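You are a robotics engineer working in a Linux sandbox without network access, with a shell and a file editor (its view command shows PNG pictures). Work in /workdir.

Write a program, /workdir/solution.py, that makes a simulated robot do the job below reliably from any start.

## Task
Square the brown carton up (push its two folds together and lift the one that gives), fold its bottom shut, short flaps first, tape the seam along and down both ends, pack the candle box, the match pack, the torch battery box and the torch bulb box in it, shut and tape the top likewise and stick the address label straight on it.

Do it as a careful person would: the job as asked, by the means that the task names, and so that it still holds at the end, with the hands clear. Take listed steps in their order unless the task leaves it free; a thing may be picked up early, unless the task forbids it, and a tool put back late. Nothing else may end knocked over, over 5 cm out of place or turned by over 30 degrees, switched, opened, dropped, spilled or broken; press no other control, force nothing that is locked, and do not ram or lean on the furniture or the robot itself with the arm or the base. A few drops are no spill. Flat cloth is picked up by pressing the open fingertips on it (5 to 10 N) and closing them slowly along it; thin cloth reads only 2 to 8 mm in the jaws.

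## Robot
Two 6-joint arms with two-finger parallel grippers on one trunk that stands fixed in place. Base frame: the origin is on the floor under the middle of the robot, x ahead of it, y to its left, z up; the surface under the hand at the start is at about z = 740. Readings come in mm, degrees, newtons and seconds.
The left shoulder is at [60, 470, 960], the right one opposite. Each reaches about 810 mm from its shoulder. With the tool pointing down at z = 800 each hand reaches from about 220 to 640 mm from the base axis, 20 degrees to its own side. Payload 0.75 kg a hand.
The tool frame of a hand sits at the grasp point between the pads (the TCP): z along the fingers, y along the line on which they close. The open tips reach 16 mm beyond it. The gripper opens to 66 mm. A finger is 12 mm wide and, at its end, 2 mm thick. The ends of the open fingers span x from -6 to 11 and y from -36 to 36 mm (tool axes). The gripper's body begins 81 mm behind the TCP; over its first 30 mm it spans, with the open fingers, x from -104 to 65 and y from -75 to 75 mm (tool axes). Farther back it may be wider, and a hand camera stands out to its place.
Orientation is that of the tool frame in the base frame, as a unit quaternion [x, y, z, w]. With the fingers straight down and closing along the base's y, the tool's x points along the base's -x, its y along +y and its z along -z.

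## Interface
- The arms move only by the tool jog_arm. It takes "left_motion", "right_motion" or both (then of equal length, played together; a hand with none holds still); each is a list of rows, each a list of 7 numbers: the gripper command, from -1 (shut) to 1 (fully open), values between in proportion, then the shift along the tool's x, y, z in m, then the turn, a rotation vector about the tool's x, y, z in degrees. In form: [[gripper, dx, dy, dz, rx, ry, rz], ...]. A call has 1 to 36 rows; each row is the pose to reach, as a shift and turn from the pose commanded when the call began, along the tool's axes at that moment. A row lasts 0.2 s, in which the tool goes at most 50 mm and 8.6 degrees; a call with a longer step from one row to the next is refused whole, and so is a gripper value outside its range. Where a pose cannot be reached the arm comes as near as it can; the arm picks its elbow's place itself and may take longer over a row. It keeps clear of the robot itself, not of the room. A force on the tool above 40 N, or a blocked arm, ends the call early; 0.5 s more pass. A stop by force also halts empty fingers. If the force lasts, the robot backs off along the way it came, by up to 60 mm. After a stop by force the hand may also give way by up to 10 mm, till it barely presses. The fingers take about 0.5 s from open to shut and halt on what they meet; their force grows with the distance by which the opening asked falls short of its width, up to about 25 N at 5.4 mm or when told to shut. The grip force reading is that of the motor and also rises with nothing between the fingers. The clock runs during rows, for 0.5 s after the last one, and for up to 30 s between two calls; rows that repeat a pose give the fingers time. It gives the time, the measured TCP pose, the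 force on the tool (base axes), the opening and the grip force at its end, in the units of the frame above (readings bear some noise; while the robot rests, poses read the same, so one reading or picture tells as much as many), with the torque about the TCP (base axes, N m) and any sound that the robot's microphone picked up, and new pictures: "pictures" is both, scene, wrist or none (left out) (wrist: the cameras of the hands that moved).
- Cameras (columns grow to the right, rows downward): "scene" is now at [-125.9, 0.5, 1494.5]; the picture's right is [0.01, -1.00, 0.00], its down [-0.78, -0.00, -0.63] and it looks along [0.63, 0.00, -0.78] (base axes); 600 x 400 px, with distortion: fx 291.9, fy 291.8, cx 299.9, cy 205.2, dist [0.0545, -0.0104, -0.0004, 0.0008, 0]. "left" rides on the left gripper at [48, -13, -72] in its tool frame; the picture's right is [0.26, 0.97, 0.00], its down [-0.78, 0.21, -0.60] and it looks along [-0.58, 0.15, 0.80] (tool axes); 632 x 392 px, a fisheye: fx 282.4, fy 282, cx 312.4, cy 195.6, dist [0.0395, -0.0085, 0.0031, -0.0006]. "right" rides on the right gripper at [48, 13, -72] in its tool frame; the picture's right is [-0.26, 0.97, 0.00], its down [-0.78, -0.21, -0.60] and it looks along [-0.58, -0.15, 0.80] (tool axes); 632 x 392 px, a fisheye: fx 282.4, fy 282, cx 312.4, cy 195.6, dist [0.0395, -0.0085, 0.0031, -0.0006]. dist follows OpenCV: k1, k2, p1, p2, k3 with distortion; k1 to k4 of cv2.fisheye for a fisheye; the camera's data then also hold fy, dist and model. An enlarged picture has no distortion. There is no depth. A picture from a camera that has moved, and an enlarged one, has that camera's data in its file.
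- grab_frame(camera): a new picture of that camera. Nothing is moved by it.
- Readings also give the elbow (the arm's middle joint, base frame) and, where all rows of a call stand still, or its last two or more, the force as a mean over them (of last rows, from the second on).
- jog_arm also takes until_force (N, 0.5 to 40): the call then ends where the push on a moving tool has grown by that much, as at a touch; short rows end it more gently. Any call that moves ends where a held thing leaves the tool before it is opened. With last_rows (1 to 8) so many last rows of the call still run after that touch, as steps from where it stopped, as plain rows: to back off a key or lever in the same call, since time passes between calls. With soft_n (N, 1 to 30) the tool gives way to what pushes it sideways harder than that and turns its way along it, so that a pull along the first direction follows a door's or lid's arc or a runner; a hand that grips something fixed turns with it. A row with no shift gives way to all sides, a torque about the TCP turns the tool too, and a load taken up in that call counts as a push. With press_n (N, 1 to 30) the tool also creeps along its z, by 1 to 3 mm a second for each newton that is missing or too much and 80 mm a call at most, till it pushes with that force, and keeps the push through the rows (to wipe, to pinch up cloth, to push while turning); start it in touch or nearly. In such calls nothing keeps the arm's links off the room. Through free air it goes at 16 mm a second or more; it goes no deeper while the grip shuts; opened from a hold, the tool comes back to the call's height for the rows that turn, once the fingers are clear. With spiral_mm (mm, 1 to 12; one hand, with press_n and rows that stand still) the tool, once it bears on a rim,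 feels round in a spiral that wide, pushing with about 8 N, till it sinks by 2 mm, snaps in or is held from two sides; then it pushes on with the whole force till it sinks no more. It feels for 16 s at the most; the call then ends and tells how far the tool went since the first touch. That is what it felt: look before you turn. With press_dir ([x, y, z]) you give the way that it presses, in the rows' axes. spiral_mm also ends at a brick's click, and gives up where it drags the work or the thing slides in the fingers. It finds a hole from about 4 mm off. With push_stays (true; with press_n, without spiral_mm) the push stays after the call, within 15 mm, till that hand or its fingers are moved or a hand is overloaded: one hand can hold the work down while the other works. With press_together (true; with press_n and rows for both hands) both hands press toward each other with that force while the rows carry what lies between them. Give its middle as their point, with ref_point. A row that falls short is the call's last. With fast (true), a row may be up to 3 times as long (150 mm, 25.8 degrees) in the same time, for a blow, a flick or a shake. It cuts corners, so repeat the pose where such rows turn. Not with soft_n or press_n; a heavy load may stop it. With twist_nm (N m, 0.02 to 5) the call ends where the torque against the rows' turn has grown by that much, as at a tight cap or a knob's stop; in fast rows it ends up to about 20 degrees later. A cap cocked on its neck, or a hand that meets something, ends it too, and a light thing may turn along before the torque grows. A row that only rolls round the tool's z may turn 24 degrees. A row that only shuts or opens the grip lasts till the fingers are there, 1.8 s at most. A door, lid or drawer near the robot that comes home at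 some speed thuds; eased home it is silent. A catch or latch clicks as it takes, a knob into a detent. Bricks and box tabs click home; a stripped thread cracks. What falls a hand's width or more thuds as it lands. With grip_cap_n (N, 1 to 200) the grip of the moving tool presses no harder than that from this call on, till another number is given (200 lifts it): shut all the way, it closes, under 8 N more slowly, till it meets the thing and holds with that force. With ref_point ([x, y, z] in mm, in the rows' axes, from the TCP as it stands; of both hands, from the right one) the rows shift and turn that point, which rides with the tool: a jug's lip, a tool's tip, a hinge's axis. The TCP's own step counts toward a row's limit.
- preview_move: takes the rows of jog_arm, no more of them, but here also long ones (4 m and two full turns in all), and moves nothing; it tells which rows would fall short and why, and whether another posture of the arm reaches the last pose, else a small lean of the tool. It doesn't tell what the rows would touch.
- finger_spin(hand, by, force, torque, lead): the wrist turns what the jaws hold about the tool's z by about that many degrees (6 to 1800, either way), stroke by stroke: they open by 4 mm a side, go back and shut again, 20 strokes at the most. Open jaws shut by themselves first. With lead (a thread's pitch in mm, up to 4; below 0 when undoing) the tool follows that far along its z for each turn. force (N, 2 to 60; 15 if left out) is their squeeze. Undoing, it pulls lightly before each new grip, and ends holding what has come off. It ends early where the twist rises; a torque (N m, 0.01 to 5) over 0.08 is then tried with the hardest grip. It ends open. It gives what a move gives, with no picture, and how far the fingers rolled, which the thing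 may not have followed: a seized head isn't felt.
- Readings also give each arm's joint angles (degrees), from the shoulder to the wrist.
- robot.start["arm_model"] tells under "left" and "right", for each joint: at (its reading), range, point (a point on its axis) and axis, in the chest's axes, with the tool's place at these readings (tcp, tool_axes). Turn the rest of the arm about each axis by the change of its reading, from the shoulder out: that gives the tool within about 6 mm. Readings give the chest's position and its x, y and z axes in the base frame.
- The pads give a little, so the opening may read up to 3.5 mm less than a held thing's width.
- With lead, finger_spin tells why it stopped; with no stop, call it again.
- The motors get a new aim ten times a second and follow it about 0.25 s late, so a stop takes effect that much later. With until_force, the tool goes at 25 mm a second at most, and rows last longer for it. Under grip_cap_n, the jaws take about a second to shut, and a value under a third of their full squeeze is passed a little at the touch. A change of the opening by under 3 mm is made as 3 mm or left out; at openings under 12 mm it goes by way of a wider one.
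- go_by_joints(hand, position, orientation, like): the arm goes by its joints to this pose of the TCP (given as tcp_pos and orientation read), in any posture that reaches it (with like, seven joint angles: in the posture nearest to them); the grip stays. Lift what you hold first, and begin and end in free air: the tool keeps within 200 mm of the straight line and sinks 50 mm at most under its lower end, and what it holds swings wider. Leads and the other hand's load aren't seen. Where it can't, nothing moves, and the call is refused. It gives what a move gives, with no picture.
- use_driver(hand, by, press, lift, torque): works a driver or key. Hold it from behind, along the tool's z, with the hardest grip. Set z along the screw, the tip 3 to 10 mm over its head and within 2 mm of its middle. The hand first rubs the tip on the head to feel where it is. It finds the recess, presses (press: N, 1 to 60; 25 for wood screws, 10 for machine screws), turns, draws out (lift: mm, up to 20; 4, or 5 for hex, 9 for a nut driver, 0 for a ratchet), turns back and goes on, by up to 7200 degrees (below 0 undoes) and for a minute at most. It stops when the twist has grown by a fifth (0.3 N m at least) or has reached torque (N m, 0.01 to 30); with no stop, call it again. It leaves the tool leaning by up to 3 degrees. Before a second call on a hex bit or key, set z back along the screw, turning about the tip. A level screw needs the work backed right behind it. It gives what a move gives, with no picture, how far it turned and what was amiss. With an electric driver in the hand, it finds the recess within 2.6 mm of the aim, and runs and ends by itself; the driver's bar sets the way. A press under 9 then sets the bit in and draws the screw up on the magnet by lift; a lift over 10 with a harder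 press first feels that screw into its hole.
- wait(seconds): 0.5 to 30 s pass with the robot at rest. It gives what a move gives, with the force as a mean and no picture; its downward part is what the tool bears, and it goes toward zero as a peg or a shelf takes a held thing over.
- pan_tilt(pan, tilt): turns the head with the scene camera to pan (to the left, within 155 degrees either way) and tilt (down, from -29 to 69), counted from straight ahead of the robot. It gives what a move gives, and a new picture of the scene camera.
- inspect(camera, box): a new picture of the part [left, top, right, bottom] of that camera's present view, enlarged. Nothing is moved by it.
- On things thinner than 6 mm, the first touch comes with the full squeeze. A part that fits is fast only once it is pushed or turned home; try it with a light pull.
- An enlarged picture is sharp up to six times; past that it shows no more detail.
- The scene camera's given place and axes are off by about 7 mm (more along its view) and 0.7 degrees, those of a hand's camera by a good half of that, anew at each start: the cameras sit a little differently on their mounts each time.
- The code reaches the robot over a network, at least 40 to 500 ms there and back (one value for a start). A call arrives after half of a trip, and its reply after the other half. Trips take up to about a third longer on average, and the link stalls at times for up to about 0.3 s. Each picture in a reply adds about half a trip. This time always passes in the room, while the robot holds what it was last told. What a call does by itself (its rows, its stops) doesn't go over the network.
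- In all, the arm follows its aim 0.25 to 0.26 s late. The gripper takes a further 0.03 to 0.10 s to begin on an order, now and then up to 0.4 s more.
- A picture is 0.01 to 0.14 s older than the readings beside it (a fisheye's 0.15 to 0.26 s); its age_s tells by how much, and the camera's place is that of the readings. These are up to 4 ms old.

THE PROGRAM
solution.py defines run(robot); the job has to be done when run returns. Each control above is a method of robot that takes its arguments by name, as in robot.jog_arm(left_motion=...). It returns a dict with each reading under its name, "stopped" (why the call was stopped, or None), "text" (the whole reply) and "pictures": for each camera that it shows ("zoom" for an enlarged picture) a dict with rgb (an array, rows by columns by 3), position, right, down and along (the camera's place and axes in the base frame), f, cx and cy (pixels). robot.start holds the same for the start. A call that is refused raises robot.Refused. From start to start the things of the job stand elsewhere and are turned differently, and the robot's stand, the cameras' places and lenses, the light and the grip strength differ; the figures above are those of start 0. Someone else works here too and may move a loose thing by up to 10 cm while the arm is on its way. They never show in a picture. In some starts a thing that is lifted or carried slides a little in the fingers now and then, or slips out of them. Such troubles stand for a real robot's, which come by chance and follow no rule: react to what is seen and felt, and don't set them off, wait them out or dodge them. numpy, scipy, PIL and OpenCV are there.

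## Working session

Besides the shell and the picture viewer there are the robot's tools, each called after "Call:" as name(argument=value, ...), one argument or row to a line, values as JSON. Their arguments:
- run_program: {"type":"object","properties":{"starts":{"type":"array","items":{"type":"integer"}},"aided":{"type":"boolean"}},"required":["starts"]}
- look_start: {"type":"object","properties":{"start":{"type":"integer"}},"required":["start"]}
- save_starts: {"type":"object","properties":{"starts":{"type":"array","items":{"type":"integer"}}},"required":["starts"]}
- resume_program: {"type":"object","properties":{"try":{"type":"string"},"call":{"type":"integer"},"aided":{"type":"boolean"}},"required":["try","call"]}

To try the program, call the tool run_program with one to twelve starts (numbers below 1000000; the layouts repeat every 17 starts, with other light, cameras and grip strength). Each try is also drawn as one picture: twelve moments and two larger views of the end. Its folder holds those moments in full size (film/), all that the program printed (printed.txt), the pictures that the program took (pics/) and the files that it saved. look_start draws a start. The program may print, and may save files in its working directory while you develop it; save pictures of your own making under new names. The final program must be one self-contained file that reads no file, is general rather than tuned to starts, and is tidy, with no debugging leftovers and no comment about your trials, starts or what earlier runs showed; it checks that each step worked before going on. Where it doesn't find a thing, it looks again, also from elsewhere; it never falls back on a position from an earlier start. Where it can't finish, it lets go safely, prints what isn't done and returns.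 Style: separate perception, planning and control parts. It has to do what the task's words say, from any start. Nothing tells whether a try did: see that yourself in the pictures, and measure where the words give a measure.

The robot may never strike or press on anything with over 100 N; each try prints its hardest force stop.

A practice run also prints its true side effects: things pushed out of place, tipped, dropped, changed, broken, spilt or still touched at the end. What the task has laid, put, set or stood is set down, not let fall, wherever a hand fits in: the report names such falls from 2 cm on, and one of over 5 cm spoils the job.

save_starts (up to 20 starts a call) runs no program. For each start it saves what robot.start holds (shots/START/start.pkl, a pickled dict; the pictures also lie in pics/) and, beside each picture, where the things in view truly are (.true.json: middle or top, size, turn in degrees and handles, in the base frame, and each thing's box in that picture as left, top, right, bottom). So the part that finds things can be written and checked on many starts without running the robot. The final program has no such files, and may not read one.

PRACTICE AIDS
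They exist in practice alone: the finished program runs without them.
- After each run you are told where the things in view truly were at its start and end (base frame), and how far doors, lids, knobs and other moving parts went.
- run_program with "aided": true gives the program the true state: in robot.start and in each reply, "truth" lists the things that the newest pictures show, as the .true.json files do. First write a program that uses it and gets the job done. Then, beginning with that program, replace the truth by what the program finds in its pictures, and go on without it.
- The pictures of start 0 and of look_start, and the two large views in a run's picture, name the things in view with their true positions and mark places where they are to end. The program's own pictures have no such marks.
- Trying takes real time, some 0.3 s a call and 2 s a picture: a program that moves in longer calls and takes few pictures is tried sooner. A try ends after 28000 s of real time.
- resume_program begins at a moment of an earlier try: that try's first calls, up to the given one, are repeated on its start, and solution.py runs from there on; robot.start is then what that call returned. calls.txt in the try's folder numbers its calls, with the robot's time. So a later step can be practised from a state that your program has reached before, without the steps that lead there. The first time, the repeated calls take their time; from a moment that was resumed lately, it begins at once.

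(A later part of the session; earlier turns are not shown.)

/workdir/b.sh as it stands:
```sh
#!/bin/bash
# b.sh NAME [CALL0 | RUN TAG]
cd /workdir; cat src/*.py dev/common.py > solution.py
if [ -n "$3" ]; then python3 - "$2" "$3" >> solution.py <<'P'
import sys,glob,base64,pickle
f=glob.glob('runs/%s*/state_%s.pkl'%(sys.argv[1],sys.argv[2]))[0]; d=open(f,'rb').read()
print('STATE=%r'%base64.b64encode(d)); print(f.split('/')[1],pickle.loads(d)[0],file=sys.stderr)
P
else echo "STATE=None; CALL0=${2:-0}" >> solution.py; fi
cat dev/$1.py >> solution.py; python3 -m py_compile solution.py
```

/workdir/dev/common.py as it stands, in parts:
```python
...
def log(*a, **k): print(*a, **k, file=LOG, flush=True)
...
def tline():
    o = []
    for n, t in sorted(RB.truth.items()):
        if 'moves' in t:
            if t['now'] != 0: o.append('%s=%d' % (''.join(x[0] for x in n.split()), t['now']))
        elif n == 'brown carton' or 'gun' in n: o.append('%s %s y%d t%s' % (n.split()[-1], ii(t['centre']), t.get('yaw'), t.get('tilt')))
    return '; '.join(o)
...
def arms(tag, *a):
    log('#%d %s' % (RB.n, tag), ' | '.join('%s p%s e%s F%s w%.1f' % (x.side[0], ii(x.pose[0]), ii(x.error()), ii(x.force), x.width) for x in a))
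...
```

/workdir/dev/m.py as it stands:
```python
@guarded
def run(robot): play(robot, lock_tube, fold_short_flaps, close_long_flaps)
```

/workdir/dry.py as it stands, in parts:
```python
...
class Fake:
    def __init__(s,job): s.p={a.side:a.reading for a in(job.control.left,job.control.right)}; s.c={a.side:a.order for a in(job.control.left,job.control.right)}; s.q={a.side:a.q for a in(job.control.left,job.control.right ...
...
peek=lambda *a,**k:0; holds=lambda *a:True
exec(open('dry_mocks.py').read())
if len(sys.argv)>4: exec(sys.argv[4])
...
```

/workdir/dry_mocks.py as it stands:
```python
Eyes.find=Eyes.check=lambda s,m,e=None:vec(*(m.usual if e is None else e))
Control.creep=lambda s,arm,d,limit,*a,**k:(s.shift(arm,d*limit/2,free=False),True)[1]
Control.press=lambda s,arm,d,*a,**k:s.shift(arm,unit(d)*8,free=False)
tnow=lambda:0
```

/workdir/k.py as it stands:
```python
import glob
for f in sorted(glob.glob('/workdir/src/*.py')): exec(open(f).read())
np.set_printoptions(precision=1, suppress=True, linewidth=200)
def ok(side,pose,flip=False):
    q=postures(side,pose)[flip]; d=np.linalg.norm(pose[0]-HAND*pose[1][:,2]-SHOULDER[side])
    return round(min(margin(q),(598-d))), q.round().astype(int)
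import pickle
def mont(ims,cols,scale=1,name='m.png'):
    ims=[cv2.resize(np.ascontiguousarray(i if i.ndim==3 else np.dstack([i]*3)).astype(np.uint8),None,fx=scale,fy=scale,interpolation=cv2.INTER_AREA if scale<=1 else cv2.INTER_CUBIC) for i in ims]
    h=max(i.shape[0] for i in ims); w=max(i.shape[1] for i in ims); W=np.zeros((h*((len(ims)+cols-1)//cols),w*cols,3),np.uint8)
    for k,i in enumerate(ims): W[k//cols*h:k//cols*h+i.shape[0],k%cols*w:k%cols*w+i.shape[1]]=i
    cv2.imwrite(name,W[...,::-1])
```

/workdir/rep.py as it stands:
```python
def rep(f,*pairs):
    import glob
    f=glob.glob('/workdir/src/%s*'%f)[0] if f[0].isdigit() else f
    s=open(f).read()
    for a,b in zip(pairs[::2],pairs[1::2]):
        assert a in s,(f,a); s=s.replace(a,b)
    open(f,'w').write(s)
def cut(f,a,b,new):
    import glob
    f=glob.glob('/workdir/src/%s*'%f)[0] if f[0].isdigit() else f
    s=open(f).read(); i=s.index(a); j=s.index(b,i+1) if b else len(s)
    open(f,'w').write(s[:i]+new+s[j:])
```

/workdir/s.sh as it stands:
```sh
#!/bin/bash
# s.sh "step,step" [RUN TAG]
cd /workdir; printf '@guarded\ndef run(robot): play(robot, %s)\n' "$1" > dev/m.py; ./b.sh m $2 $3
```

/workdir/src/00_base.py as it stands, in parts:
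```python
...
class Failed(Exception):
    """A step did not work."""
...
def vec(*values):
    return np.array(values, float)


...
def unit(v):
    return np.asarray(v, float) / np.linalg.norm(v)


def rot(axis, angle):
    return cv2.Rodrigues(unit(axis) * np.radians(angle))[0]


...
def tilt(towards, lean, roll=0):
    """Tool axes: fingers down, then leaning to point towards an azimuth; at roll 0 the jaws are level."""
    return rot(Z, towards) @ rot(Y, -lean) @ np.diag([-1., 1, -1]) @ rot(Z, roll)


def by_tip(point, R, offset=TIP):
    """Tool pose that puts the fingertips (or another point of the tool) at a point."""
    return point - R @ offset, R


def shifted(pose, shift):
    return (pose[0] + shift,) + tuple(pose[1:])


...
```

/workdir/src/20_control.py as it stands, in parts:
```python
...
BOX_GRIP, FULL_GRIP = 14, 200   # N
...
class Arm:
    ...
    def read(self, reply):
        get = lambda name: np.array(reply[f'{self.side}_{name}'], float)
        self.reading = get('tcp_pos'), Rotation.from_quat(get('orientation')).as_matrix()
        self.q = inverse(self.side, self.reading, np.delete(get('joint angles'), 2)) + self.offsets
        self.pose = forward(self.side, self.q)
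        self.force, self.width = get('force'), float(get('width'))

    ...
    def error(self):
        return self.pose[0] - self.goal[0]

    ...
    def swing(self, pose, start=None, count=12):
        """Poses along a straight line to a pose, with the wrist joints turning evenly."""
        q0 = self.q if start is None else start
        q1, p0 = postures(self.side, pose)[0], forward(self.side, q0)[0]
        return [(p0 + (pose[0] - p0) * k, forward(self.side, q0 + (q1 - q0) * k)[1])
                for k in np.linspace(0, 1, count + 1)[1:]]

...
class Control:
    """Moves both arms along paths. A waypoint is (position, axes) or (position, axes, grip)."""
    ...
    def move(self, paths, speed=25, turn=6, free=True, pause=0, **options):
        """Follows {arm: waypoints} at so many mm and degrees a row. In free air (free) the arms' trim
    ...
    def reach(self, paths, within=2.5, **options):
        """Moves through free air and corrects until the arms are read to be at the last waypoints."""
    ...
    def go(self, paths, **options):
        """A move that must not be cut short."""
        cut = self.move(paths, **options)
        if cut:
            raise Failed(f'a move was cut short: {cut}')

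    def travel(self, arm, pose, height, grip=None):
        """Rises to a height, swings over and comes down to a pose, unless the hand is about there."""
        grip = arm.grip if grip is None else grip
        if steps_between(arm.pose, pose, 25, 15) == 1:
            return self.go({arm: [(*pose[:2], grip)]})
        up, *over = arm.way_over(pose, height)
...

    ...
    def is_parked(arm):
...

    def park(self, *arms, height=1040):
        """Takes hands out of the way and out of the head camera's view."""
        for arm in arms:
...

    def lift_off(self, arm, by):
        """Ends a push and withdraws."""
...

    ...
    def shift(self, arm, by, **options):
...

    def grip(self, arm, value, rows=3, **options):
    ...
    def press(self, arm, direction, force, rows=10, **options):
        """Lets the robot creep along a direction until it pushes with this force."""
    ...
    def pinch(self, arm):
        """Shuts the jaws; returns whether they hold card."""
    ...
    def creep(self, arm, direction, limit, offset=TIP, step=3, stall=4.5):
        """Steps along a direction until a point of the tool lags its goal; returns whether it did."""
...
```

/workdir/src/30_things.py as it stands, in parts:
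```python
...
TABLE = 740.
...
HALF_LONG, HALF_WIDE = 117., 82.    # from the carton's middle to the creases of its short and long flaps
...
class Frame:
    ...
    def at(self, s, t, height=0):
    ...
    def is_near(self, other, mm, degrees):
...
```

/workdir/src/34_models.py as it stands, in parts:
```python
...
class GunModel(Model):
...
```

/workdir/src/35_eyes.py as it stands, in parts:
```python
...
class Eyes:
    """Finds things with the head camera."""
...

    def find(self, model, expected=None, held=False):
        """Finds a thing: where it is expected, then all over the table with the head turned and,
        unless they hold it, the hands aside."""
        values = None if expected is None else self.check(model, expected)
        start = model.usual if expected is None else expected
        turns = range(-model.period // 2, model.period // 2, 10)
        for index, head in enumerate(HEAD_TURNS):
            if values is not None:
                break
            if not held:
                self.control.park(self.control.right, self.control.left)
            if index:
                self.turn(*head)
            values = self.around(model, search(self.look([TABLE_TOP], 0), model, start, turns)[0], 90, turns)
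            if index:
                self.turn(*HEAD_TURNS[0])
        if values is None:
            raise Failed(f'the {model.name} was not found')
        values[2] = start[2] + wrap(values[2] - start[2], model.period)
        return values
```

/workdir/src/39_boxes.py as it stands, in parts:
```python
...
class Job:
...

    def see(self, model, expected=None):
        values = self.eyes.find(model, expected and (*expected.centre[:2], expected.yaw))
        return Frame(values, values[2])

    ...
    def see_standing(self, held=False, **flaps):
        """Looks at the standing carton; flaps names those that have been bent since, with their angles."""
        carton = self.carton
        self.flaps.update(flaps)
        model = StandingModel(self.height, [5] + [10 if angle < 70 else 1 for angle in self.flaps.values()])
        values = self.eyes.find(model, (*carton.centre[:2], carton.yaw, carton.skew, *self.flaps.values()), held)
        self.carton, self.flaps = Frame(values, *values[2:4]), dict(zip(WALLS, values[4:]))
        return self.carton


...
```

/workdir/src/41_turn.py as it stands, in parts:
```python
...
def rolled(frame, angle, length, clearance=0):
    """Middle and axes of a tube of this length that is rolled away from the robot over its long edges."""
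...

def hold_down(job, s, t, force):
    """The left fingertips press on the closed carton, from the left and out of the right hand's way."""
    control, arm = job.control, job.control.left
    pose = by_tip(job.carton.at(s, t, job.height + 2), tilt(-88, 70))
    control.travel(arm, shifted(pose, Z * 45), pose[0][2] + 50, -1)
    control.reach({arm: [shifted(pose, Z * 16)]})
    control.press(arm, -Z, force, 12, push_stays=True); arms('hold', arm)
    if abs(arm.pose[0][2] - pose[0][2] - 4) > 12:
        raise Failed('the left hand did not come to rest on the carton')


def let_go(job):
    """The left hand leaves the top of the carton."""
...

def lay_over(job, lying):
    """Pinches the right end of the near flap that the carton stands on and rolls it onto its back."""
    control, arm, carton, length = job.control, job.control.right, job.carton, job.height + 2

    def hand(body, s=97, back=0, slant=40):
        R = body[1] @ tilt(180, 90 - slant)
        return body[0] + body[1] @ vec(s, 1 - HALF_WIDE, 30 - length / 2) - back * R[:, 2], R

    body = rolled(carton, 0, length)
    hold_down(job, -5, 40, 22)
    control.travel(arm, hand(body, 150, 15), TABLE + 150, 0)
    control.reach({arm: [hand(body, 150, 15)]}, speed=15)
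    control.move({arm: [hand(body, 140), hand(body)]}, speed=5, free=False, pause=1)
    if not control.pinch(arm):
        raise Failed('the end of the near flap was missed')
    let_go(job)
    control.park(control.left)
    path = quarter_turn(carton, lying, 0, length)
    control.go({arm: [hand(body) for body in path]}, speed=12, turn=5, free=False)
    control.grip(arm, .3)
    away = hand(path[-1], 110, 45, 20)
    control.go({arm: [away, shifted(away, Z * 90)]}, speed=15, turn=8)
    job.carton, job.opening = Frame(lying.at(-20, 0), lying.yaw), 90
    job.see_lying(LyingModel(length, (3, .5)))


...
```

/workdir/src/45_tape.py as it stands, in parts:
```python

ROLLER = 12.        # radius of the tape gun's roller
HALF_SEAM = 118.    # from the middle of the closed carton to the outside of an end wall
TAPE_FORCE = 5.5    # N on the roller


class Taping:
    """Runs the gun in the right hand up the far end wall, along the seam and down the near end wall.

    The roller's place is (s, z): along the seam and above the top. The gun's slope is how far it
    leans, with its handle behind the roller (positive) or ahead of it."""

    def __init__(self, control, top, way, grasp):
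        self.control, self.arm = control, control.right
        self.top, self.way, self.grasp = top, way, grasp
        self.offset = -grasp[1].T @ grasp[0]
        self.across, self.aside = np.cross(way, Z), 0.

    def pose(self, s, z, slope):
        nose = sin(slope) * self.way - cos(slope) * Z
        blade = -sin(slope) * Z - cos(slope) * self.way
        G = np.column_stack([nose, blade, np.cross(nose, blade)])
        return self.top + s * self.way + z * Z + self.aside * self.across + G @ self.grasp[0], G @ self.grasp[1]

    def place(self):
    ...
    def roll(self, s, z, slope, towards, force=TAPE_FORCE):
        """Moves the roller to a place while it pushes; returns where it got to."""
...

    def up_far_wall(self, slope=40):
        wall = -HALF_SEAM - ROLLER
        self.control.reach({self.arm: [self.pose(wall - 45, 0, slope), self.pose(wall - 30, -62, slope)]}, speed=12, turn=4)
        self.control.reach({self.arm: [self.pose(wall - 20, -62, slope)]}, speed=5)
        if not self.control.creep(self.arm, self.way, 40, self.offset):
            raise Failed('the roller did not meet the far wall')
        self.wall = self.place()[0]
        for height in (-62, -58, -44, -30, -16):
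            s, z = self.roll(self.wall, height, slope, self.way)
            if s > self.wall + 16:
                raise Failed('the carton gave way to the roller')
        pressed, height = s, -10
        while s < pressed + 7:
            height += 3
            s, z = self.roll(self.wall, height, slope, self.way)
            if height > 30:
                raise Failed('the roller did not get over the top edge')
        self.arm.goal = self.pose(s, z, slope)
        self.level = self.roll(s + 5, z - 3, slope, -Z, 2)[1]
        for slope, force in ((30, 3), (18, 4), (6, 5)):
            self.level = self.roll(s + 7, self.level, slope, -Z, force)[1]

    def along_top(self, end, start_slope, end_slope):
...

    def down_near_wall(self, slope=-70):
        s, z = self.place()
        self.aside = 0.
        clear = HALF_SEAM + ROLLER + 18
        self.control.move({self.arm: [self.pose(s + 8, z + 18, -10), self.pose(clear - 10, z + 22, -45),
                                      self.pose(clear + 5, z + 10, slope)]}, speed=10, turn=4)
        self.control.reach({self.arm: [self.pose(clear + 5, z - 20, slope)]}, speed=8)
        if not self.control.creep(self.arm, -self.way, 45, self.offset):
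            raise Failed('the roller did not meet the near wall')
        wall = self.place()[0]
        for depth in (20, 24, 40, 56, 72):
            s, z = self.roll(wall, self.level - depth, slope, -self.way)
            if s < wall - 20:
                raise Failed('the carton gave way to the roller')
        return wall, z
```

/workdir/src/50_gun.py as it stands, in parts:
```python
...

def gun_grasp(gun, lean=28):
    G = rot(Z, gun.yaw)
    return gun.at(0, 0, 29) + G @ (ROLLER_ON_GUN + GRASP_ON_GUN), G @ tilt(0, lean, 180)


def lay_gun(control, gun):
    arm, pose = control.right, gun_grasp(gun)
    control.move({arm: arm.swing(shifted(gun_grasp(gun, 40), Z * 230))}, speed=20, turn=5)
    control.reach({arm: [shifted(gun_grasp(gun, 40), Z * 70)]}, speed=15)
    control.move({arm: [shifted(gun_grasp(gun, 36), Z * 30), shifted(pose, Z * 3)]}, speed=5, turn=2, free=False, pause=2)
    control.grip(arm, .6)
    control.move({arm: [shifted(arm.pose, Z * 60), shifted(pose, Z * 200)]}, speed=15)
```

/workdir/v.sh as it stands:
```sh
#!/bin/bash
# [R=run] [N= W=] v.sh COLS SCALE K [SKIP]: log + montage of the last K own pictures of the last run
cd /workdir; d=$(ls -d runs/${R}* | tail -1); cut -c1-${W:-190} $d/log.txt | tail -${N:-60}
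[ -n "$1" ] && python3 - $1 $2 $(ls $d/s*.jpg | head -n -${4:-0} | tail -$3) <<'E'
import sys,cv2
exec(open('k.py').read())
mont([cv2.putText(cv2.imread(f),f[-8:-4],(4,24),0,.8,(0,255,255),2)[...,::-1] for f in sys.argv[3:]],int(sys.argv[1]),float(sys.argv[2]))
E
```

```bash
cd /workdir
python3 - <<'E'
from rep import *
rep('35',"def find(self, model, expected=None, held=False):","def find(self, model, expected=None, busy=()):",
'''then all over the table with the head turned and,
        unless they hold it, the hands aside."""''','''then all over the table with the head turned and
        the hands that are not busy aside."""''',
'''            if not held:
                self.control.park(self.control.right, self.control.left)
''','''            self.control.park(*[arm for arm in (self.control.right, self.control.left) if arm not in busy])
''')
rep('39',"""    def see(self, model, expected=None):
        values = self.eyes.find(model, expected and (*expected.centre[:2], expected.yaw))""","""    def see(self, model, expected=None, busy=()):
        values = self.eyes.find(model, expected and (*expected.centre[:2], expected.yaw), busy)""",
"        values = self.eyes.find(model, (*carton.centre[:2], carton.yaw, carton.skew, *self.flaps.values()), held)",
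"""        busy = (self.control.left, self.control.right) if held else ()
        values = self.eyes.find(model, (*carton.centre[:2], carton.yaw, carton.skew, *self.flaps.values()), busy)""")
open('dry_mocks.py','w').write('''Eyes.find=Eyes.check=lambda s,m,e=None,b=():vec(*(m.usual if e is None else e))
Control.creep=lambda s,arm,d,limit,*a,**k:(s.shift(arm,d*limit/2,free=False),True)[1]
Control.press=lambda s,arm,d,*a,**k:s.shift(arm,unit(d)*8,free=False)
tnow=lambda:0
holds_gun=lambda a:True
''')
rep('45','''"""Runs the gun in the right hand up the far end wall, along the seam and down the near end wall.''','''"""Runs the gun in the right hand up the right end wall, along the seam and down the left end wall.''',
'''    def __init__(self, control, top, way, grasp):
        self.control, self.arm = control, control.right
        self.top, self.way, self.grasp = top, way, grasp
        self.offset = -grasp[1].T @ grasp[0]
        self.across, self.aside = np.cross(way, Z), 0.
''','''    def __init__(self, control, top, way):
        self.control, self.arm, self.top, self.way = control, control.right, top, way
        self.across, self.aside, self.level = np.cross(way, Z), 0., ROLLER
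''',
"G @ self.grasp[0], G @ self.grasp[1]","G @ GRASP_ON_GUN, G @ GUN_HELD",
"self.offset","ROLLER_IN_HAND","self.wall","wall","up_far_wall","up_right_wall","the far wall","the right wall")
cut('45','    def down_near_wall',None,'''    def down_left_wall(self):
        """The blade would catch the edge, so the gun swings round it in the air. Raising the handle cuts the tape."""
        s, z = self.place()
        self.aside = 0.
        clear = HALF_SEAM + ROLLER + 23
        self.control.go({self.arm: [self.pose(s + 8, z + 18, -10), self.pose(clear - 15, z + 22, -45),
                                    self.pose(clear, z + 10, -70)]}, speed=10, turn=4)
        self.control.reach({self.arm: [self.pose(clear, z - 20, -70)]}, speed=8)
        if not self.control.creep(self.arm, -self.way, 45, ROLLER_IN_HAND):
            raise Failed('the roller did not meet the left wall')
        wall = self.place()[0]
        for depth, slope in ((20, -70), (24, -70), (40, -70), (56, -67), (72, -63), (72, -56), (72, -48), (72, -40)):
            s, z = self.roll(wall, self.level - depth, slope, -self.way, TAPE_FORCE if slope < -60 else 4)
            if s < wall - 20:
                raise Failed('the carton gave way to the roller')
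        self.aside = 0.
        self.control.go({self.arm: [self.pose(wall + 40, z, -50), self.pose(wall + 40, 50, -50)]}, speed=10)
''')
s=open('src/45_tape.py').read()
s=s.replace('''
ROLLER = 12.''','''
# --------------------------------------------------------------- steps: tape

ROLLER = 12.''',1).replace('''# N on the roller
''','''# N on the roller

# The gun's axes run from its handle to its roller, towards its blade and, as it lies, up.
ROLLER_ON_GUN = vec(141.5, -50.5, 0)    # from the gun's middle
GRASP_ON_GUN = vec(-180, 32, -3)        # from the roller
GUN_HELD = tilt(0, 48, 180)             # the gun settles in the jaws until its handle meets the palm
ROLLER_IN_HAND = -GUN_HELD.T @ GRASP_ON_GUN
''',1)
open('src/45_tape.py','w').write(s)
open('src/50_gun.py','w').write('''

def gun_grasp(gun, lean=28):
    G = rot(Z, gun.yaw)
    return gun.at(0, 0, 29) + G @ (ROLLER_ON_GUN + GRASP_ON_GUN), G @ tilt(0, lean, 180)


def holds_gun(arm):
    return 17 < arm.width < 27


def take_gun(job):
    control, arm = job.control, job.control.right
    for _ in range(5):
        before = job.gun
        control.travel(arm, shifted(gun_grasp(before), Z * 80), TABLE + 160, .5)
        job.gun = job.see(GunModel(), before, [control.left])
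        if control.is_parked(arm) or not job.gun.is_near(before, 12, 8):
            continue
        pose = gun_grasp(job.gun)
        control.reach({arm: [shifted(pose, Z * 45)]}, within=1.5, speed=15)
        if not control.move({arm: [pose]}, speed=8, free=False) and arm.error()[2] < 6:
            control.grip(arm, -1, 5, grip_cap_n=FULL_GRIP); arms('gun', arm)
            if holds_gun(arm):
                control.move({arm: [shifted(pose, Z * 270)]}, speed=20); arms('gun', arm)
            if holds_gun(arm):
                return
        control.grip(arm, .5)
        control.lift_off(arm, Z * 80)
    raise Failed('the tape gun could not be picked up')


def lay_gun(job):
    control, arm, gun = job.control, job.control.right, job.gun
    control.move({arm: arm.swing(shifted(gun_grasp(gun, 40), Z * 230))}, speed=20, turn=5)
    control.reach({arm: [shifted(gun_grasp(gun, 40), Z * 70)]}, speed=15)
    control.move({arm: [shifted(gun_grasp(gun, 36), Z * 30), shifted(gun_grasp(gun), Z * 3)]},
                 speed=5, turn=2, free=False, pause=2)
    control.grip(arm, .6)
    control.go({arm: [shifted(arm.pose, Z * 60), shifted(gun_grasp(gun), Z * 200)]}, speed=15)


def tape_seam(job):
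    """Begins with the left fingers holding both long flaps down; they make way once the tape holds them."""
    control, left, right = job.control, job.control.left, job.control.right
    take_gun(job)
    carton = job.see_standing(held=True)
    taping = Taping(control, carton.at(0, 0, job.height + 2), -carton.e1)
    control.go({right: right.swing(taping.pose(-190, 50, 10))}, speed=20, turn=5); log(tline())
    control.press(left, -Z, 16, push_stays=True)
    taping.up_right_wall(); peek(taping.top, 60)
    taping.along_top(-25, 6, 0); peek(taping.top, 60)
    control.lift_off(left, Z * 50 + taping.way * 20)
    control.go({left: [(*pose, -1) for pose in left.swing(shifted(holding_down(job, 5, 52), vec(-5, 130, 50)))]})
    taping.along_top(95, 0, -10); peek(taping.top, 60)
    hold_down(job, 5, 52, 16)
    taping.down_left_wall(); peek(taping.top, 60)
    let_go(job)
    control.go({right: [taping.pose(100, 90, -20), taping.pose(-150, 110, 0)]}, speed=15, turn=4)
    lay_gun(job); peek(taping.top - Z * 30, 50); peek(job.gun.centre, 60)
''')
rep('41','''def hold_down(job, s, t, force):
    """The left fingertips press on the closed carton, from the left and out of the right hand's way."""
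    control, arm = job.control, job.control.left
    pose = by_tip(job.carton.at(s, t, job.height + 2), tilt(-88, 70))
''','''def holding_down(job, s, t):
    """The left fingertips on the closed carton, from the left and out of the right hand's way."""
    return by_tip(job.carton.at(s, t, job.height + 2), tilt(-88, 70))


def hold_down(job, s, t, force):
    control, arm, pose = job.control, job.control.left, holding_down(job, s, t)
''')
E
cat >> dry_mocks.py <<'E'
_place=Taping.place
def _p(s):
    a,z=_place(s); return (a+10 if z>5 and a<-120 else a),z
Taping.place=_p
E
python3 dry.py 086 close_long_flaps tape_seam,turn_over,flare; python3 dry.py 086 close_long_flaps tape_seam 'job.height=103'
```

```text
tape_seam FAILED the carton gave way to the roller
   turn_over:98>stand_up:27>travel:180 {('right', 'margin'): (-1, array([ 26,  27,  83,  12, 127, -10]))}
turn_over None 37
   flare:190>come_to_flaps:54>travel:180 {'hands': 49}
   flare:190>come_to_flaps:60>reach:160 {'hands': 49}
   flare:191>push_flaps:83>track:200 {('right', 'inner'): (187, array([ 39, -19, 150,   9,  25, -13]))}
   flare:191>push_flaps:83>track:200 {('right', 'inner'): (182, array([ 39, -17, 152,  11,  21, -15]))}
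   flare:191>push_flaps:83>track:200 {('right', 'inner'): (187, array([ 39, -19, 149,  10,  23, -14]))}
   flare:192>park:190>travel:180 {('right', 'inner'): (176, array([ 10, -35, 129,  10,  62, -19]))}
flare None 51
tape_seam FAILED the carton gave way to the roller
```

```bash
cd /workdir && ./s.sh "tape_seam, turn_over, flare" 086 close_long_flaps
```

```text
086_start7 273
```

Call:
resume_program(
  try="086_start7",
  call=273,
  aided=true,
)

```text
start 7: the program ran to its end; ended at 808 s after 115 calls; force stops 0; side effects: gp carton right top is still touched; gp carton back bottom is still touched; picture: runs/087_start7/film.png
truly, at the start (base frame, mm): brown carton middle [330.0, -265.0, 742.0], turned -90.0 degrees; candle box middle [289.0, 45.0, 758.0], turned -2.0 degrees; brown carton inside top [285.0, -265.0, 823.0], turned -90.0 degrees; match pack middle [525.0, -58.0, 755.0], turned 92.0 degrees; torch battery box middle [397.0, 58.0, 755.0], turned -83.0 degrees; torch bulb box middle [463.0, 220.0, 757.0], turned -5.0 degrees; address label middle [541.0, 89.0, 815.0], turned -95.0 degrees; brown carton left wall middle [330.0, -230.0, 748.0], turned to 2.0 degrees (shut 90.0, open 0.0); brown carton left top flap middle [417.0, -231.0, 748.0], turned to 0.0 degrees (shut 90.0, open 0.0); brown carton left bottom flap middle [243.0, -230.0, 748.0], turned to 0.0 degrees (shut 90.0, open 0.0); brown carton front top flap middle [421.0, -266.0, 742.0], turned to 0.0 degrees (shut 90.0, open 0.0); brown carton front bottom flap middle [238.0, -265.0, 742.0], turned to 0.0 degrees (shut 90.0, open 0.0); label feeder middle [566.0, 87.0, 777.0], turned -95.0 degrees; brown carton back wall middle [328.0, -425.0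, 751.0], turned to 178.0 degrees (shut 90.0, open 0.0); brown carton back top flap middle [420.0, -426.0, 751.0], turned to 0.0 degrees (shut 90.0, open 0.0); brown carton back bottom flap middle [237.0, -425.0, 751.0], turned to 0.0 degrees (shut 90.0, open 0.0)
truly, at the end (base frame, mm): brown carton middle [288.0, -240.0, 871.0], turned -47.0 degrees; candle box middle [299.0, 341.0, 758.0], turned 92.0 degrees; brown carton inside top [348.0, -184.0, 916.0], turned -47.0 degrees; match pack middle [435.0, 321.0, 755.0], turned -81.0 degrees; torch battery box middle [397.0, 58.0, 755.0], turned -83.0 degrees; torch bulb box middle [463.0, 220.0, 757.0], turned -5.0 degrees; address label middle [541.0, 89.0, 815.0], turned -95.0 degrees; brown carton back bottom flap middle [382.0, -161.0, 922.0], turned to 90.4 degrees (shut 90.0, open 0.0); brown carton right top flap middle [428.0, -271.0, 784.0], turned to 2.3 degrees (shut 90.0, open 0.0); brown carton back wall middle [412.0, -133.0, 871.0], turned to 92.1 degrees (shut 90.0, open 0.0); brown carton left bottom flap middle [297.0, -131.0, 917.0], turned to 91.2 degrees (shut 90.0, open 0.0); brown carton front bottom flap middle [318.0, -212.0, 922.0], turned to 90.2 degrees (shut 90.0, open 0.0); brown carton right bottom flap middle [402.0, -242.0, 914.0], turned to 95.8 degrees (shut 90.0, open 0.0); brown carton right wall middle [429.0, -272.0, 871.0], turned to 87.9 degrees (shut 90.0, open 0.0); brown carton front top flap middle [289.0, -238.0, 780.0], turned to 2.6 degrees (shut 90.0, open 0.0); brown carton left wall middle [271.0, -100.0, 871.0], turned to 87.9 degrees (shut 90.0, open 0.0)
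truly, parts that move: brown carton left wall turns from 90 (shut) to 0 (open) degrees: 2 at the start, 2 to 88.4 on the way, 87.9 at the end; brown carton left top flap turns from 90 (shut) to 0 (open) degrees: 0 at the start, 0 to 0 on the way, -0 at the end; brown carton left bottom flap turns from 90 (shut) to 0 (open) degrees: 0 at the start, 0 to 155.2 on the way, 91.2 at the end; brown carton front top flap turns from 90 (shut) to 0 (open) degrees: 0 at the start, 0 to 9.3 on the way, 2.6 at the end; brown carton front bottom flap turns from 90 (shut) to 0 (open) degrees: 0 at the start, -3.4 to 90.4 on the way, 90.2 at the end; brown carton back wall turns from 90 (shut) to 0 (open) degrees: 178 at the start, 91.6 to 178 on the way, 92.1 at the end; brown carton back top flap turns from 90 (shut) to 0 (open) degrees: 0 at the start, -0.6 to 3.9 on the way, -0.6 at the end; brown carton back bottom flap turns from 90 (shut) to 0 (open) degrees: 0 at the start, -3.9 to 90.5 on the way, 90.4 at the end
```

```bash
cd /workdir && N=90 ./v.sh 3 0.8 9
```

```text
   #276 see tape gun (440,-628,-8) q0.81 0.03 | (442,-627,769) -6.0 t0
#282 gun r p(397,-643,766) e(-3,-3,0) F(-5,2,4) w22.0
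#283 gun r p(398,-632,1028) e(-2,9,-8) F(2,-2,-10) w21.8
   #284 see carton (370,-183,-41,3,88,88,90,90) q0.91 0.02 | bbf=90; bw=92; carton (312,-246,871) y-40 t90; fbf=90; lbf=90; lw=87; gun (444,-618,1014) y-7 t26; rbf=96; rw=87
bbf=90; bw=92; carton (312,-246,871) y-40 t90; fbf=90; lbf=90; lw=87; gun (568,-354,1085) y134 t91; rbf=96; rw=87
   roll -137 -62 40 -> -132.3 -58.1 y -1.5 (-13,-2,-5) w 22.2
   roll -137 -58 40 -> -131.6 -55.5 y -1.7 (-2,-2,-8) w 22.2
   roll -137 -44 40 -> -130.8 -38.9 y 0.5 (4,-3,-10) w 22.4
   roll -137 -30 40 -> -130.6 -27.7 y 0.5 (7,-3,-11) w 22.4
   roll -137 -16 40 -> -129.8 -14.1 y 0.2 (6,-3,-11) w 22.4
   roll -137 -7 40 -> -129.8 -4.4 y 0.2 (6,-3,-10) w 22.4
   roll -137 -4 40 -> -129.5 -0.5 y 0.5 (6,-3,-10) w 22.4
   roll -137 -1 40 -> -129.4 1.4 y 0.3 (7,-3,-9) w 22.4
   roll -137 2 40 -> -129.4 5.9 y 0.6 (6,-3,-10) w 22.4
   roll -137 5 40 -> -128.4 11.2 y 1.1 (6,-3,-9) w 22.4
   roll -137 8 40 -> -123.7 17.7 y 1.2 (9,-2,-7) w 22.4
   roll -137 11 40 -> -119.9 21.7 y 0.5 (5,-1,-7) w 22.4
   roll -115 19 40 -> -116.4 15.6 y -5.6 (19,-3,1) w 21.8
   roll -113 16 30 -> -116.3 13.8 y -6.5 (14,-2,3) w 22.0
   roll -113 14 18 -> -116.1 12.5 y -3.8 (12,0,6) w 22.4
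   roll -113 12 6 -> -115.4 13.9 y -1.4 (11,1,7) w 22.5
   #318 [] bbf=90; bw=92; carton (313,-244,871) y-40 t90; fbf=90; lbf=91; lw=88; gun (502,-298,1065) y140 t90; rbf=96; rw=88
   roll -97 14 5 -> -101.6 14.4 y 0.1 (10,2,6) w 22.5
   roll -79 14 4 -> -82.4 14.7 y 1.1 (11,2,6) w 22.5
   roll -61 15 2 -> -62.8 14.8 y 0.3 (10,2,8) w 22.5
   roll -43 15 1 -> -43.2 15.1 y -0.8 (10,4,5) w 22.5
   roll -25 15 0 -> -24.7 15.4 y 0.9 (9,4,6) w 22.5
   #324 [] bbf=90; bw=92; carton (313,-244,871) y-40 t90; fbf=90; lbf=91; lw=88; gun (426,-229,1071) y138 t90; rbf=96; rw=88
   roll -4 15 -2 -> 0.1 15.7 y 1.7 (9,4,6) w 22.5
   roll 16 16 -3 -> 22.3 16.1 y -0.7 (8,4,6) w 22.5
   roll 35 16 -5 -> 43.4 16.2 y -0.1 (7,5,6) w 22.5
   roll 55 16 -7 -> 65.9 16.5 y -3.0 (-1,-3,-1) w 22.5
   roll 75 17 -8 -> 88.2 16.7 y 0.6 (-3,-6,-2) w 22.5
   roll 95 17 -10 -> 112.4 16.1 y -0.4 (-2,-6,-1) w 22.5
   #333 [] bbf=90; btf=3; bw=92; carton (308,-239,878) y-40 t90; fbf=90; lbf=91; lw=88; gun (310,-131,1077) y-70 t89; rbf=96
#339 hold l p(410,-136,936) e(0,0,0) F(1,-2,16) w0.0
   roll 133 -4 -70 -> 127.4 -8.5 y -4.8 (0,-10,-4) w 23.0
   roll 133 -8 -70 -> 126.9 -10.3 y -2.8 (0,-8,-3) w 23.0
   roll 133 -24 -70 -> 126.7 -27.4 y -1.4 (-4,0,-1) w 23.1
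   roll 133 -40 -67 -> 125.8 -41.5 y -0.0 (-5,16,-8) w 23.1
   roll 133 -56 -63 -> 124.4 -57.2 y -0.9 (-6,17,-8) w 23.1
   roll 133 -56 -56 -> 121.9 -56.3 y 1.0 (-4,16,-6) w 23.1
   roll 133 -56 -48 -> 120.1 -54.0 y 2.2 (-4,15,-6) w 23.1
   roll 133 -56 -40 -> 124.7 -51.4 y 1.9 (-5,15,-2) w 23.1
   #363 [] bbf=90; btf=1; bw=92; carton (313,-244,871) y-40 t90; fbf=90; lbf=91; lw=88; gun (185,-27,1087) y-40 t90; rbf=95; rw=88
   #375 [] bbf=90; btf=1; bw=92; carton (313,-244,871) y-40 t90; fbf=90; lbf=91; lw=88; gun (451,-635,769) y-9 t0; rbf=95
   #376 [] bbf=90; btf=1; bw=92; carton (313,-244,871) y-40 t90; fbf=90; lbf=91; lw=88; gun (451,-635,769) y-9 t0; rbf=95
== tape_seam @376
#382 hold l p(393,-139,936) e(0,0,0) F(1,0,19) w0.0
#388 pinch r p(398,-317,770) e(7,-9,0) F(13,-3,-8) w0.0
"solution.py", line 1861, in run
    try: f(robot)
         ~^^^^^^^
  File "solution.py", line 1902, in run
    def run(robot): play(robot, tape_seam, turn_over, flare)
                    ~~~~^^^^^^^^^^^^^^^^^^^^^^^^^^^^^^^^^^^^
  File "solution.py", line 1896, in play
    for step in steps: step(job); mark(step.__name__, job)
                       ~~~~^^^^^
  File "solution.py", line 1449, in turn_over
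    lay_over(job, Frame(job.site.work.centre + (10, -10, 0), -75))
    ~~~~~~~~^^^^^^^^^^^^^^^^^^^^^^^^^^^^^^^^^^^^^^^^^^^^^^^^^^^^^^
  File "solution.py", line 1434, in lay_over
    raise Failed('the end of the near flap was missed')
<run_path>.Failed: the end of the near flap was missed
```

View /workdir/m.png

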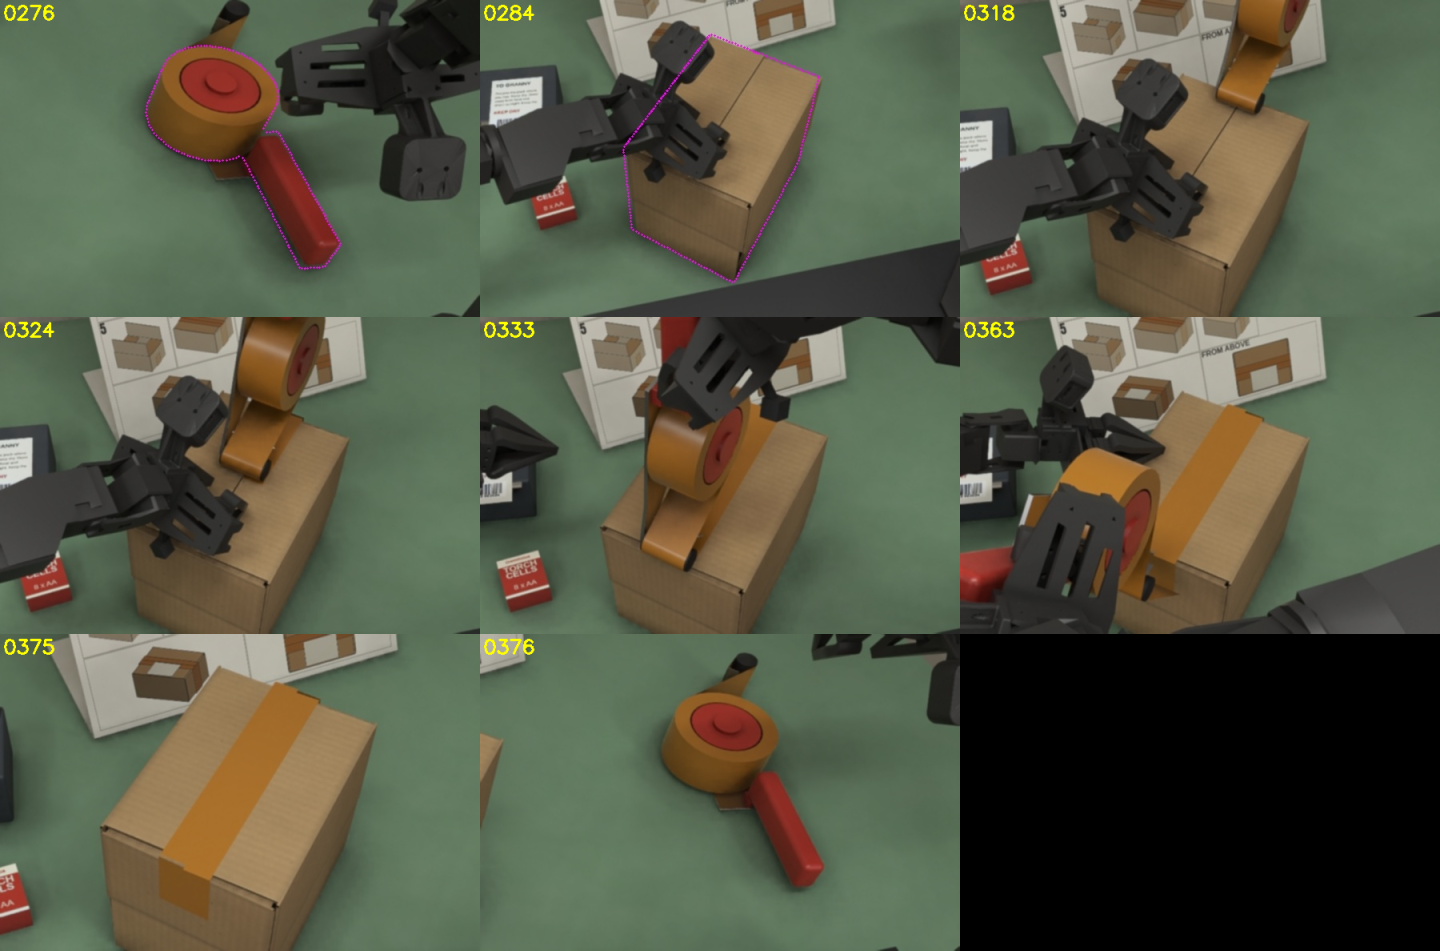

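```bash
cd /workdir
python3 - <<'E'
from rep import *
rep('50','''    taping.along_top(95, 0, -10); peek(taping.top, 60)
    hold_down(job, 5, 52, 16)
''','''    taping.along_top(40, 0, -5)
    hold_down(job, 5, 54, 16)
    taping.along_top(100, -5, -10); peek(taping.top, 60)
''',"holding_down(job, 5, 52)","holding_down(job, 5, 54)")
cut('41','def lay_over','    let_go(job)\n    control.park(control.left)','''def lay_over(job, lying):
    """Pinches the right end of the near flap that the carton stands on and rolls it onto its back.
    The inner finger has to push the short flap aside, so the left hand holds the carton in line with it."""
    control, arm, length = job.control, job.control.right, job.height + 2

    def hand(body, s=97, back=0, slant=40):
        R = body[1] @ tilt(180, 90 - slant)
        return body[0] + body[1] @ vec(s, 1 - HALF_WIDE, 30 - length / 2) - back * R[:, 2], R

    job.see_standing()
    hold_down(job, 0, -50, 20)
    body = rolled(job.see_standing(held=True), 0, length)
    control.travel(arm, hand(body, 150, 15), TABLE + 150, 0)
    control.reach({arm: [hand(body, 150, 15)]}, speed=15)
    for s in (140, 130, 120, 110, 97):
        control.move({arm: [hand(body, s)]}, speed=5, free=False, pause=1); arms('in', arm, control.left); log(tnow())
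    carton = job.see_standing(held=True)
    if not control.pinch(arm):
        raise Failed('the end of the near flap was missed')
''')
E
./s.sh "turn_over, flare" 087 tape_seam
```

```text
087_start7 376
```

Call:
resume_program(
  try="087_start7",
  call=376,
  aided=true,
)

```text
start 7: the program ran to its end; ended at 787 s after 7 calls; force stops 0; side effects: gp carton left bottom is still touched; gp carton back bottom is still touched; picture: runs/088_start7/film.png
truly, at the start (base frame, mm): brown carton middle [330.0, -265.0, 742.0], turned -90.0 degrees; candle box middle [289.0, 45.0, 758.0], turned -2.0 degrees; brown carton inside top [285.0, -265.0, 823.0], turned -90.0 degrees; match pack middle [525.0, -58.0, 755.0], turned 92.0 degrees; torch battery box middle [397.0, 58.0, 755.0], turned -83.0 degrees; torch bulb box middle [463.0, 220.0, 757.0], turned -5.0 degrees; address label middle [541.0, 89.0, 815.0], turned -95.0 degrees; brown carton left wall middle [330.0, -230.0, 748.0], turned to 2.0 degrees (shut 90.0, open 0.0); brown carton left top flap middle [417.0, -231.0, 748.0], turned to 0.0 degrees (shut 90.0, open 0.0); brown carton left bottom flap middle [243.0, -230.0, 748.0], turned to 0.0 degrees (shut 90.0, open 0.0); brown carton front top flap middle [421.0, -266.0, 742.0], turned to 0.0 degrees (shut 90.0, open 0.0); brown carton front bottom flap middle [238.0, -265.0, 742.0], turned to 0.0 degrees (shut 90.0, open 0.0); label feeder middle [566.0, 87.0, 777.0], turned -95.0 degrees; brown carton back wall middle [328.0, -425.0, 751.0], turned to 178.0 degrees (shut 90.0, open 0.0); brown carton back top flap middle [420.0, -426.0, 751.0], turned to 0.0 degrees (shut 90.0, open 0.0); brown carton back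 bottom flap middle [237.0, -425.0, 751.0], turned to 0.0 degrees (shut 90.0, open 0.0)
truly, at the end (base frame, mm): brown carton middle [314.0, -246.0, 871.0], turned -40.0 degrees; candle box middle [299.0, 341.0, 758.0], turned 92.0 degrees; brown carton inside top [366.0, -183.0, 916.0], turned -40.0 degrees; match pack middle [435.0, 321.0, 755.0], turned -81.0 degrees; torch battery box middle [397.0, 58.0, 755.0], turned -83.0 degrees; torch bulb box middle [463.0, 220.0, 757.0], turned -5.0 degrees; address label middle [541.0, 89.0, 815.0], turned -95.0 degrees; brown carton front bottom flap middle [340.0, -215.0, 922.0], turned to 90.2 degrees (shut 90.0, open 0.0); brown carton left bottom flap middle [309.0, -137.0, 917.0], turned to 92.2 degrees (shut 90.0, open 0.0); brown carton back bottom flap middle [397.0, -155.0, 922.0], turned to 90.5 degrees (shut 90.0, open 0.0); brown carton right bottom flap middle [428.0, -233.0, 914.0], turned to 95.8 degrees (shut 90.0, open 0.0); brown carton left wall middle [279.0, -110.0, 871.0], turned to 88.0 degrees (shut 90.0, open 0.0); brown carton back wall middle [423.0, -124.0, 871.0], turned to 92.0 degrees (shut 90.0, open 0.0); brown carton right wall middle [458.0, -259.0, 871.0], turned to 88.0 degrees (shut 90.0, open 0.0); brown carton front top flap middle [315.0, -245.0, 780.0], turned to 1.0 degrees (shut 90.0, open 0.0); brown carton left top flap middle [279.0, -110.0, 784.0], turned to -0.0 degrees (shut 90.0, open 0.0)
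truly, parts that move: brown carton left wall turns from 90 (shut) to 0 (open) degrees: 2 at the start, 2 to 88 on the way, 88 at the end; brown carton left top flap turns from 90 (shut) to 0 (open) degrees: 0 at the start, 0 to 0 on the way, -0 at the end; brown carton left bottom flap turns from 90 (shut) to 0 (open) degrees: 0 at the start, 0 to 92.2 on the way, 92.2 at the end; brown carton front top flap turns from 90 (shut) to 0 (open) degrees: 0 at the start, 0 to 5.3 on the way, 1 at the end; brown carton front bottom flap turns from 90 (shut) to 0 (open) degrees: 0 at the start, 0 to 90.4 on the way, 90.2 at the end; brown carton back wall turns from 90 (shut) to 0 (open) degrees: 178 at the start, 92 to 178 on the way, 92 at the end; brown carton back top flap turns from 90 (shut) to 0 (open) degrees: 0 at the start, 0 to 1.4 on the way, 1.4 at the end; brown carton back bottom flap turns from 90 (shut) to 0 (open) degrees: 0 at the start, 0 to 90.5 on the way, 90.5 at the end
```

```bash
cd /workdir && N=90 ./v.sh 3 0.7 9
```

```text
   #377 see carton (369,-184,-41,2,88,88,90,90) q0.94 0.01 | bbf=90; btf=1; bw=92; carton (313,-244,871) y-40 t90; fbf=90; lbf=91; lw=88; gun (448,-636,769) y-8 t0; rbf=95
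#383 hold l p(335,-207,954) e(0,0,0) F(3,-6,22) w0.0
 def run(robot): play(robot, turn_over, flare)
                    ~~~~^^^^^^^^^^^^^^^^^^^^^^^^^
  File "solution.py", line 1901, in play
    for step in steps: step(job); mark(step.__name__, job)
                       ~~~~^^^^^
  File "solution.py", line 1453, in turn_over
    lay_over(job, Frame(job.site.work.centre + (10, -10, 0), -75))
    ~~~~~~~~^^^^^^^^^^^^^^^^^^^^^^^^^^^^^^^^^^^^^^^^^^^^^^^^^^^^^^
  File "solution.py", line 1430, in lay_over
    hold_down(job, 0, -50, 20)
    ~~~~~~~~~^^^^^^^^^^^^^^^^^
  File "solution.py", line 1410, in hold_down
    raise Failed('the left hand did not come to rest on the carton')
<run_path>.Failed: the left hand did not come to rest on the carton
```

View /workdir/m.png

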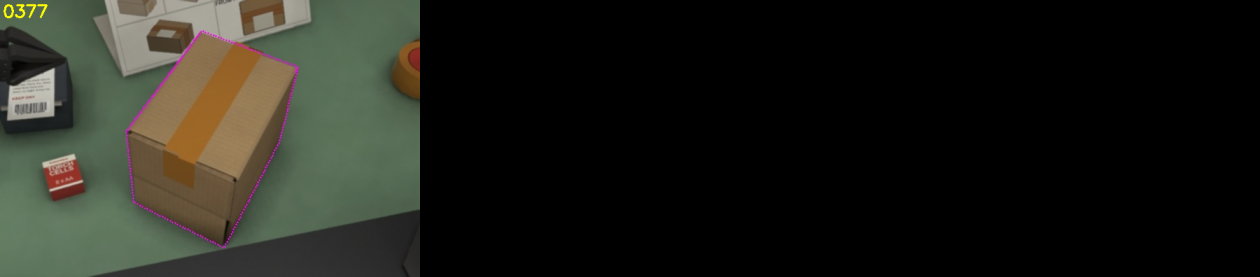

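```bash
cd /workdir && python3 - <<'E'
from rep import *
rep('41','''def holding_down(job, s, t):
    """The left fingertips on the closed carton, from the left and out of the right hand's way."""
    return by_tip(job.carton.at(s, t, job.height + 2), tilt(-88, 70))''','''def holding_down(job, s, t, turn):
    """The left fingertips on the closed carton, with the hand lying low beside it."""
    return by_tip(job.carton.at(s, t, job.height + 2), tilt(job.carton.yaw + turn, 70))''',
'''def hold_down(job, s, t, force):
    control, arm, pose = job.control, job.control.left, holding_down(job, s, t)''','''def hold_down(job, pose, force):
    control, arm = job.control, job.control.left''',
"hold_down(job, 0, -50, 20)","hold_down(job, holding_down(job, -60, -50, -22), 20)")
rep('50',"holding_down(job, 5, 54)","beside","hold_down(job, 5, 54, 16)","hold_down(job, beside, 16)",
"    control.lift_off(left, Z * 50 + taping.way * 20)\n","    control.lift_off(left, Z * 50 + taping.way * 20)\n    beside = holding_down(job, 5, 54, -47)\n")
E
./s.sh "turn_over, flare" 087 tape_seam
```

```text
087_start7 376
```

Call:
resume_program(
  try="087_start7",
  call=376,
  aided=true,
)

```text
start 7: the program ran to its end; ended at 819 s after 24 calls; force stops 0; side effects: gp carton right top is still touched; gp carton front bottom is still touched; picture: runs/089_start7/film.png
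truly, at the start (base frame, mm): brown carton middle [330.0, -265.0, 742.0], turned -90.0 degrees; candle box middle [289.0, 45.0, 758.0], turned -2.0 degrees; brown carton inside top [285.0, -265.0, 823.0], turned -90.0 degrees; match pack middle [525.0, -58.0, 755.0], turned 92.0 degrees; torch battery box middle [397.0, 58.0, 755.0], turned -83.0 degrees; torch bulb box middle [463.0, 220.0, 757.0], turned -5.0 degrees; address label middle [541.0, 89.0, 815.0], turned -95.0 degrees; brown carton left wall middle [330.0, -230.0, 748.0], turned to 2.0 degrees (shut 90.0, open 0.0); brown carton left top flap middle [417.0, -231.0, 748.0], turned to 0.0 degrees (shut 90.0, open 0.0); brown carton left bottom flap middle [243.0, -230.0, 748.0], turned to 0.0 degrees (shut 90.0, open 0.0); brown carton front top flap middle [421.0, -266.0, 742.0], turned to 0.0 degrees (shut 90.0, open 0.0); brown carton front bottom flap middle [238.0, -265.0, 742.0], turned to 0.0 degrees (shut 90.0, open 0.0); label feeder middle [566.0, 87.0, 777.0], turned -95.0 degrees; brown carton back wall middle [328.0, -425.0, 751.0], turned to 178.0 degrees (shut 90.0, open 0.0); brown carton back top flap middle [420.0, -426.0, 751.0], turned to 0.0 degrees (shut 90.0, open 0.0); brown carton back bottom flap middle [237.0, -425.0, 751.0], turned to 0.0 degrees (shut 90.0, open 0.0)
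truly, at the end (base frame, mm): brown carton middle [308.0, -247.0, 871.0], turned -40.0 degrees; candle box middle [299.0, 341.0, 758.0], turned 92.0 degrees; brown carton inside top [361.0, -185.0, 916.0], turned -40.0 degrees; match pack middle [435.0, 321.0, 755.0], turned -81.0 degrees; torch battery box middle [397.0, 58.0, 755.0], turned -83.0 degrees; torch bulb box middle [463.0, 220.0, 757.0], turned -5.0 degrees; address label middle [541.0, 89.0, 815.0], turned -95.0 degrees; brown carton left bottom flap middle [305.0, -138.0, 917.0], turned to 92.1 degrees (shut 90.0, open 0.0); brown carton front bottom flap middle [335.0, -216.0, 922.0], turned to 90.4 degrees (shut 90.0, open 0.0); brown carton right top flap middle [451.0, -261.0, 784.0], turned to 2.3 degrees (shut 90.0, open 0.0); brown carton left wall middle [275.0, -110.0, 871.0], turned to 88.0 degrees (shut 90.0, open 0.0); brown carton back bottom flap middle [392.0, -157.0, 922.0], turned to 90.4 degrees (shut 90.0, open 0.0); brown carton front top flap middle [310.0, -245.0, 780.0], turned to 3.6 degrees (shut 90.0, open 0.0); brown carton right wall middle [453.0, -262.0, 871.0], turned to 88.0 degrees (shut 90.0, open 0.0); brown carton right bottom flap middle [422.0, -235.0, 914.0], turned to 95.8 degrees (shut 90.0, open 0.0); brown carton back wall middle [419.0, -126.0, 871.0], turned to 92.0 degrees (shut 90.0, open 0.0)
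truly, parts that move: brown carton left wall turns from 90 (shut) to 0 (open) degrees: 2 at the start, 2 to 88 on the way, 88 at the end; brown carton left top flap turns from 90 (shut) to 0 (open) degrees: 0 at the start, 0 to 0 on the way, -0 at the end; brown carton left bottom flap turns from 90 (shut) to 0 (open) degrees: 0 at the start, 0 to 92.1 on the way, 92.1 at the end; brown carton front top flap turns from 90 (shut) to 0 (open) degrees: 0 at the start, 0 to 3.6 on the way, 3.6 at the end; brown carton front bottom flap turns from 90 (shut) to 0 (open) degrees: 0 at the start, 0 to 90.4 on the way, 90.4 at the end; brown carton back wall turns from 90 (shut) to 0 (open) degrees: 178 at the start, 92 to 178 on the way, 92 at the end; brown carton back top flap turns from 90 (shut) to 0 (open) degrees: 0 at the start, 0 to 1.4 on the way, 1.4 at the end; brown carton back bottom flap turns from 90 (shut) to 0 (open) degrees: 0 at the start, 0 to 90.4 on the way, 90.4 at the end
```

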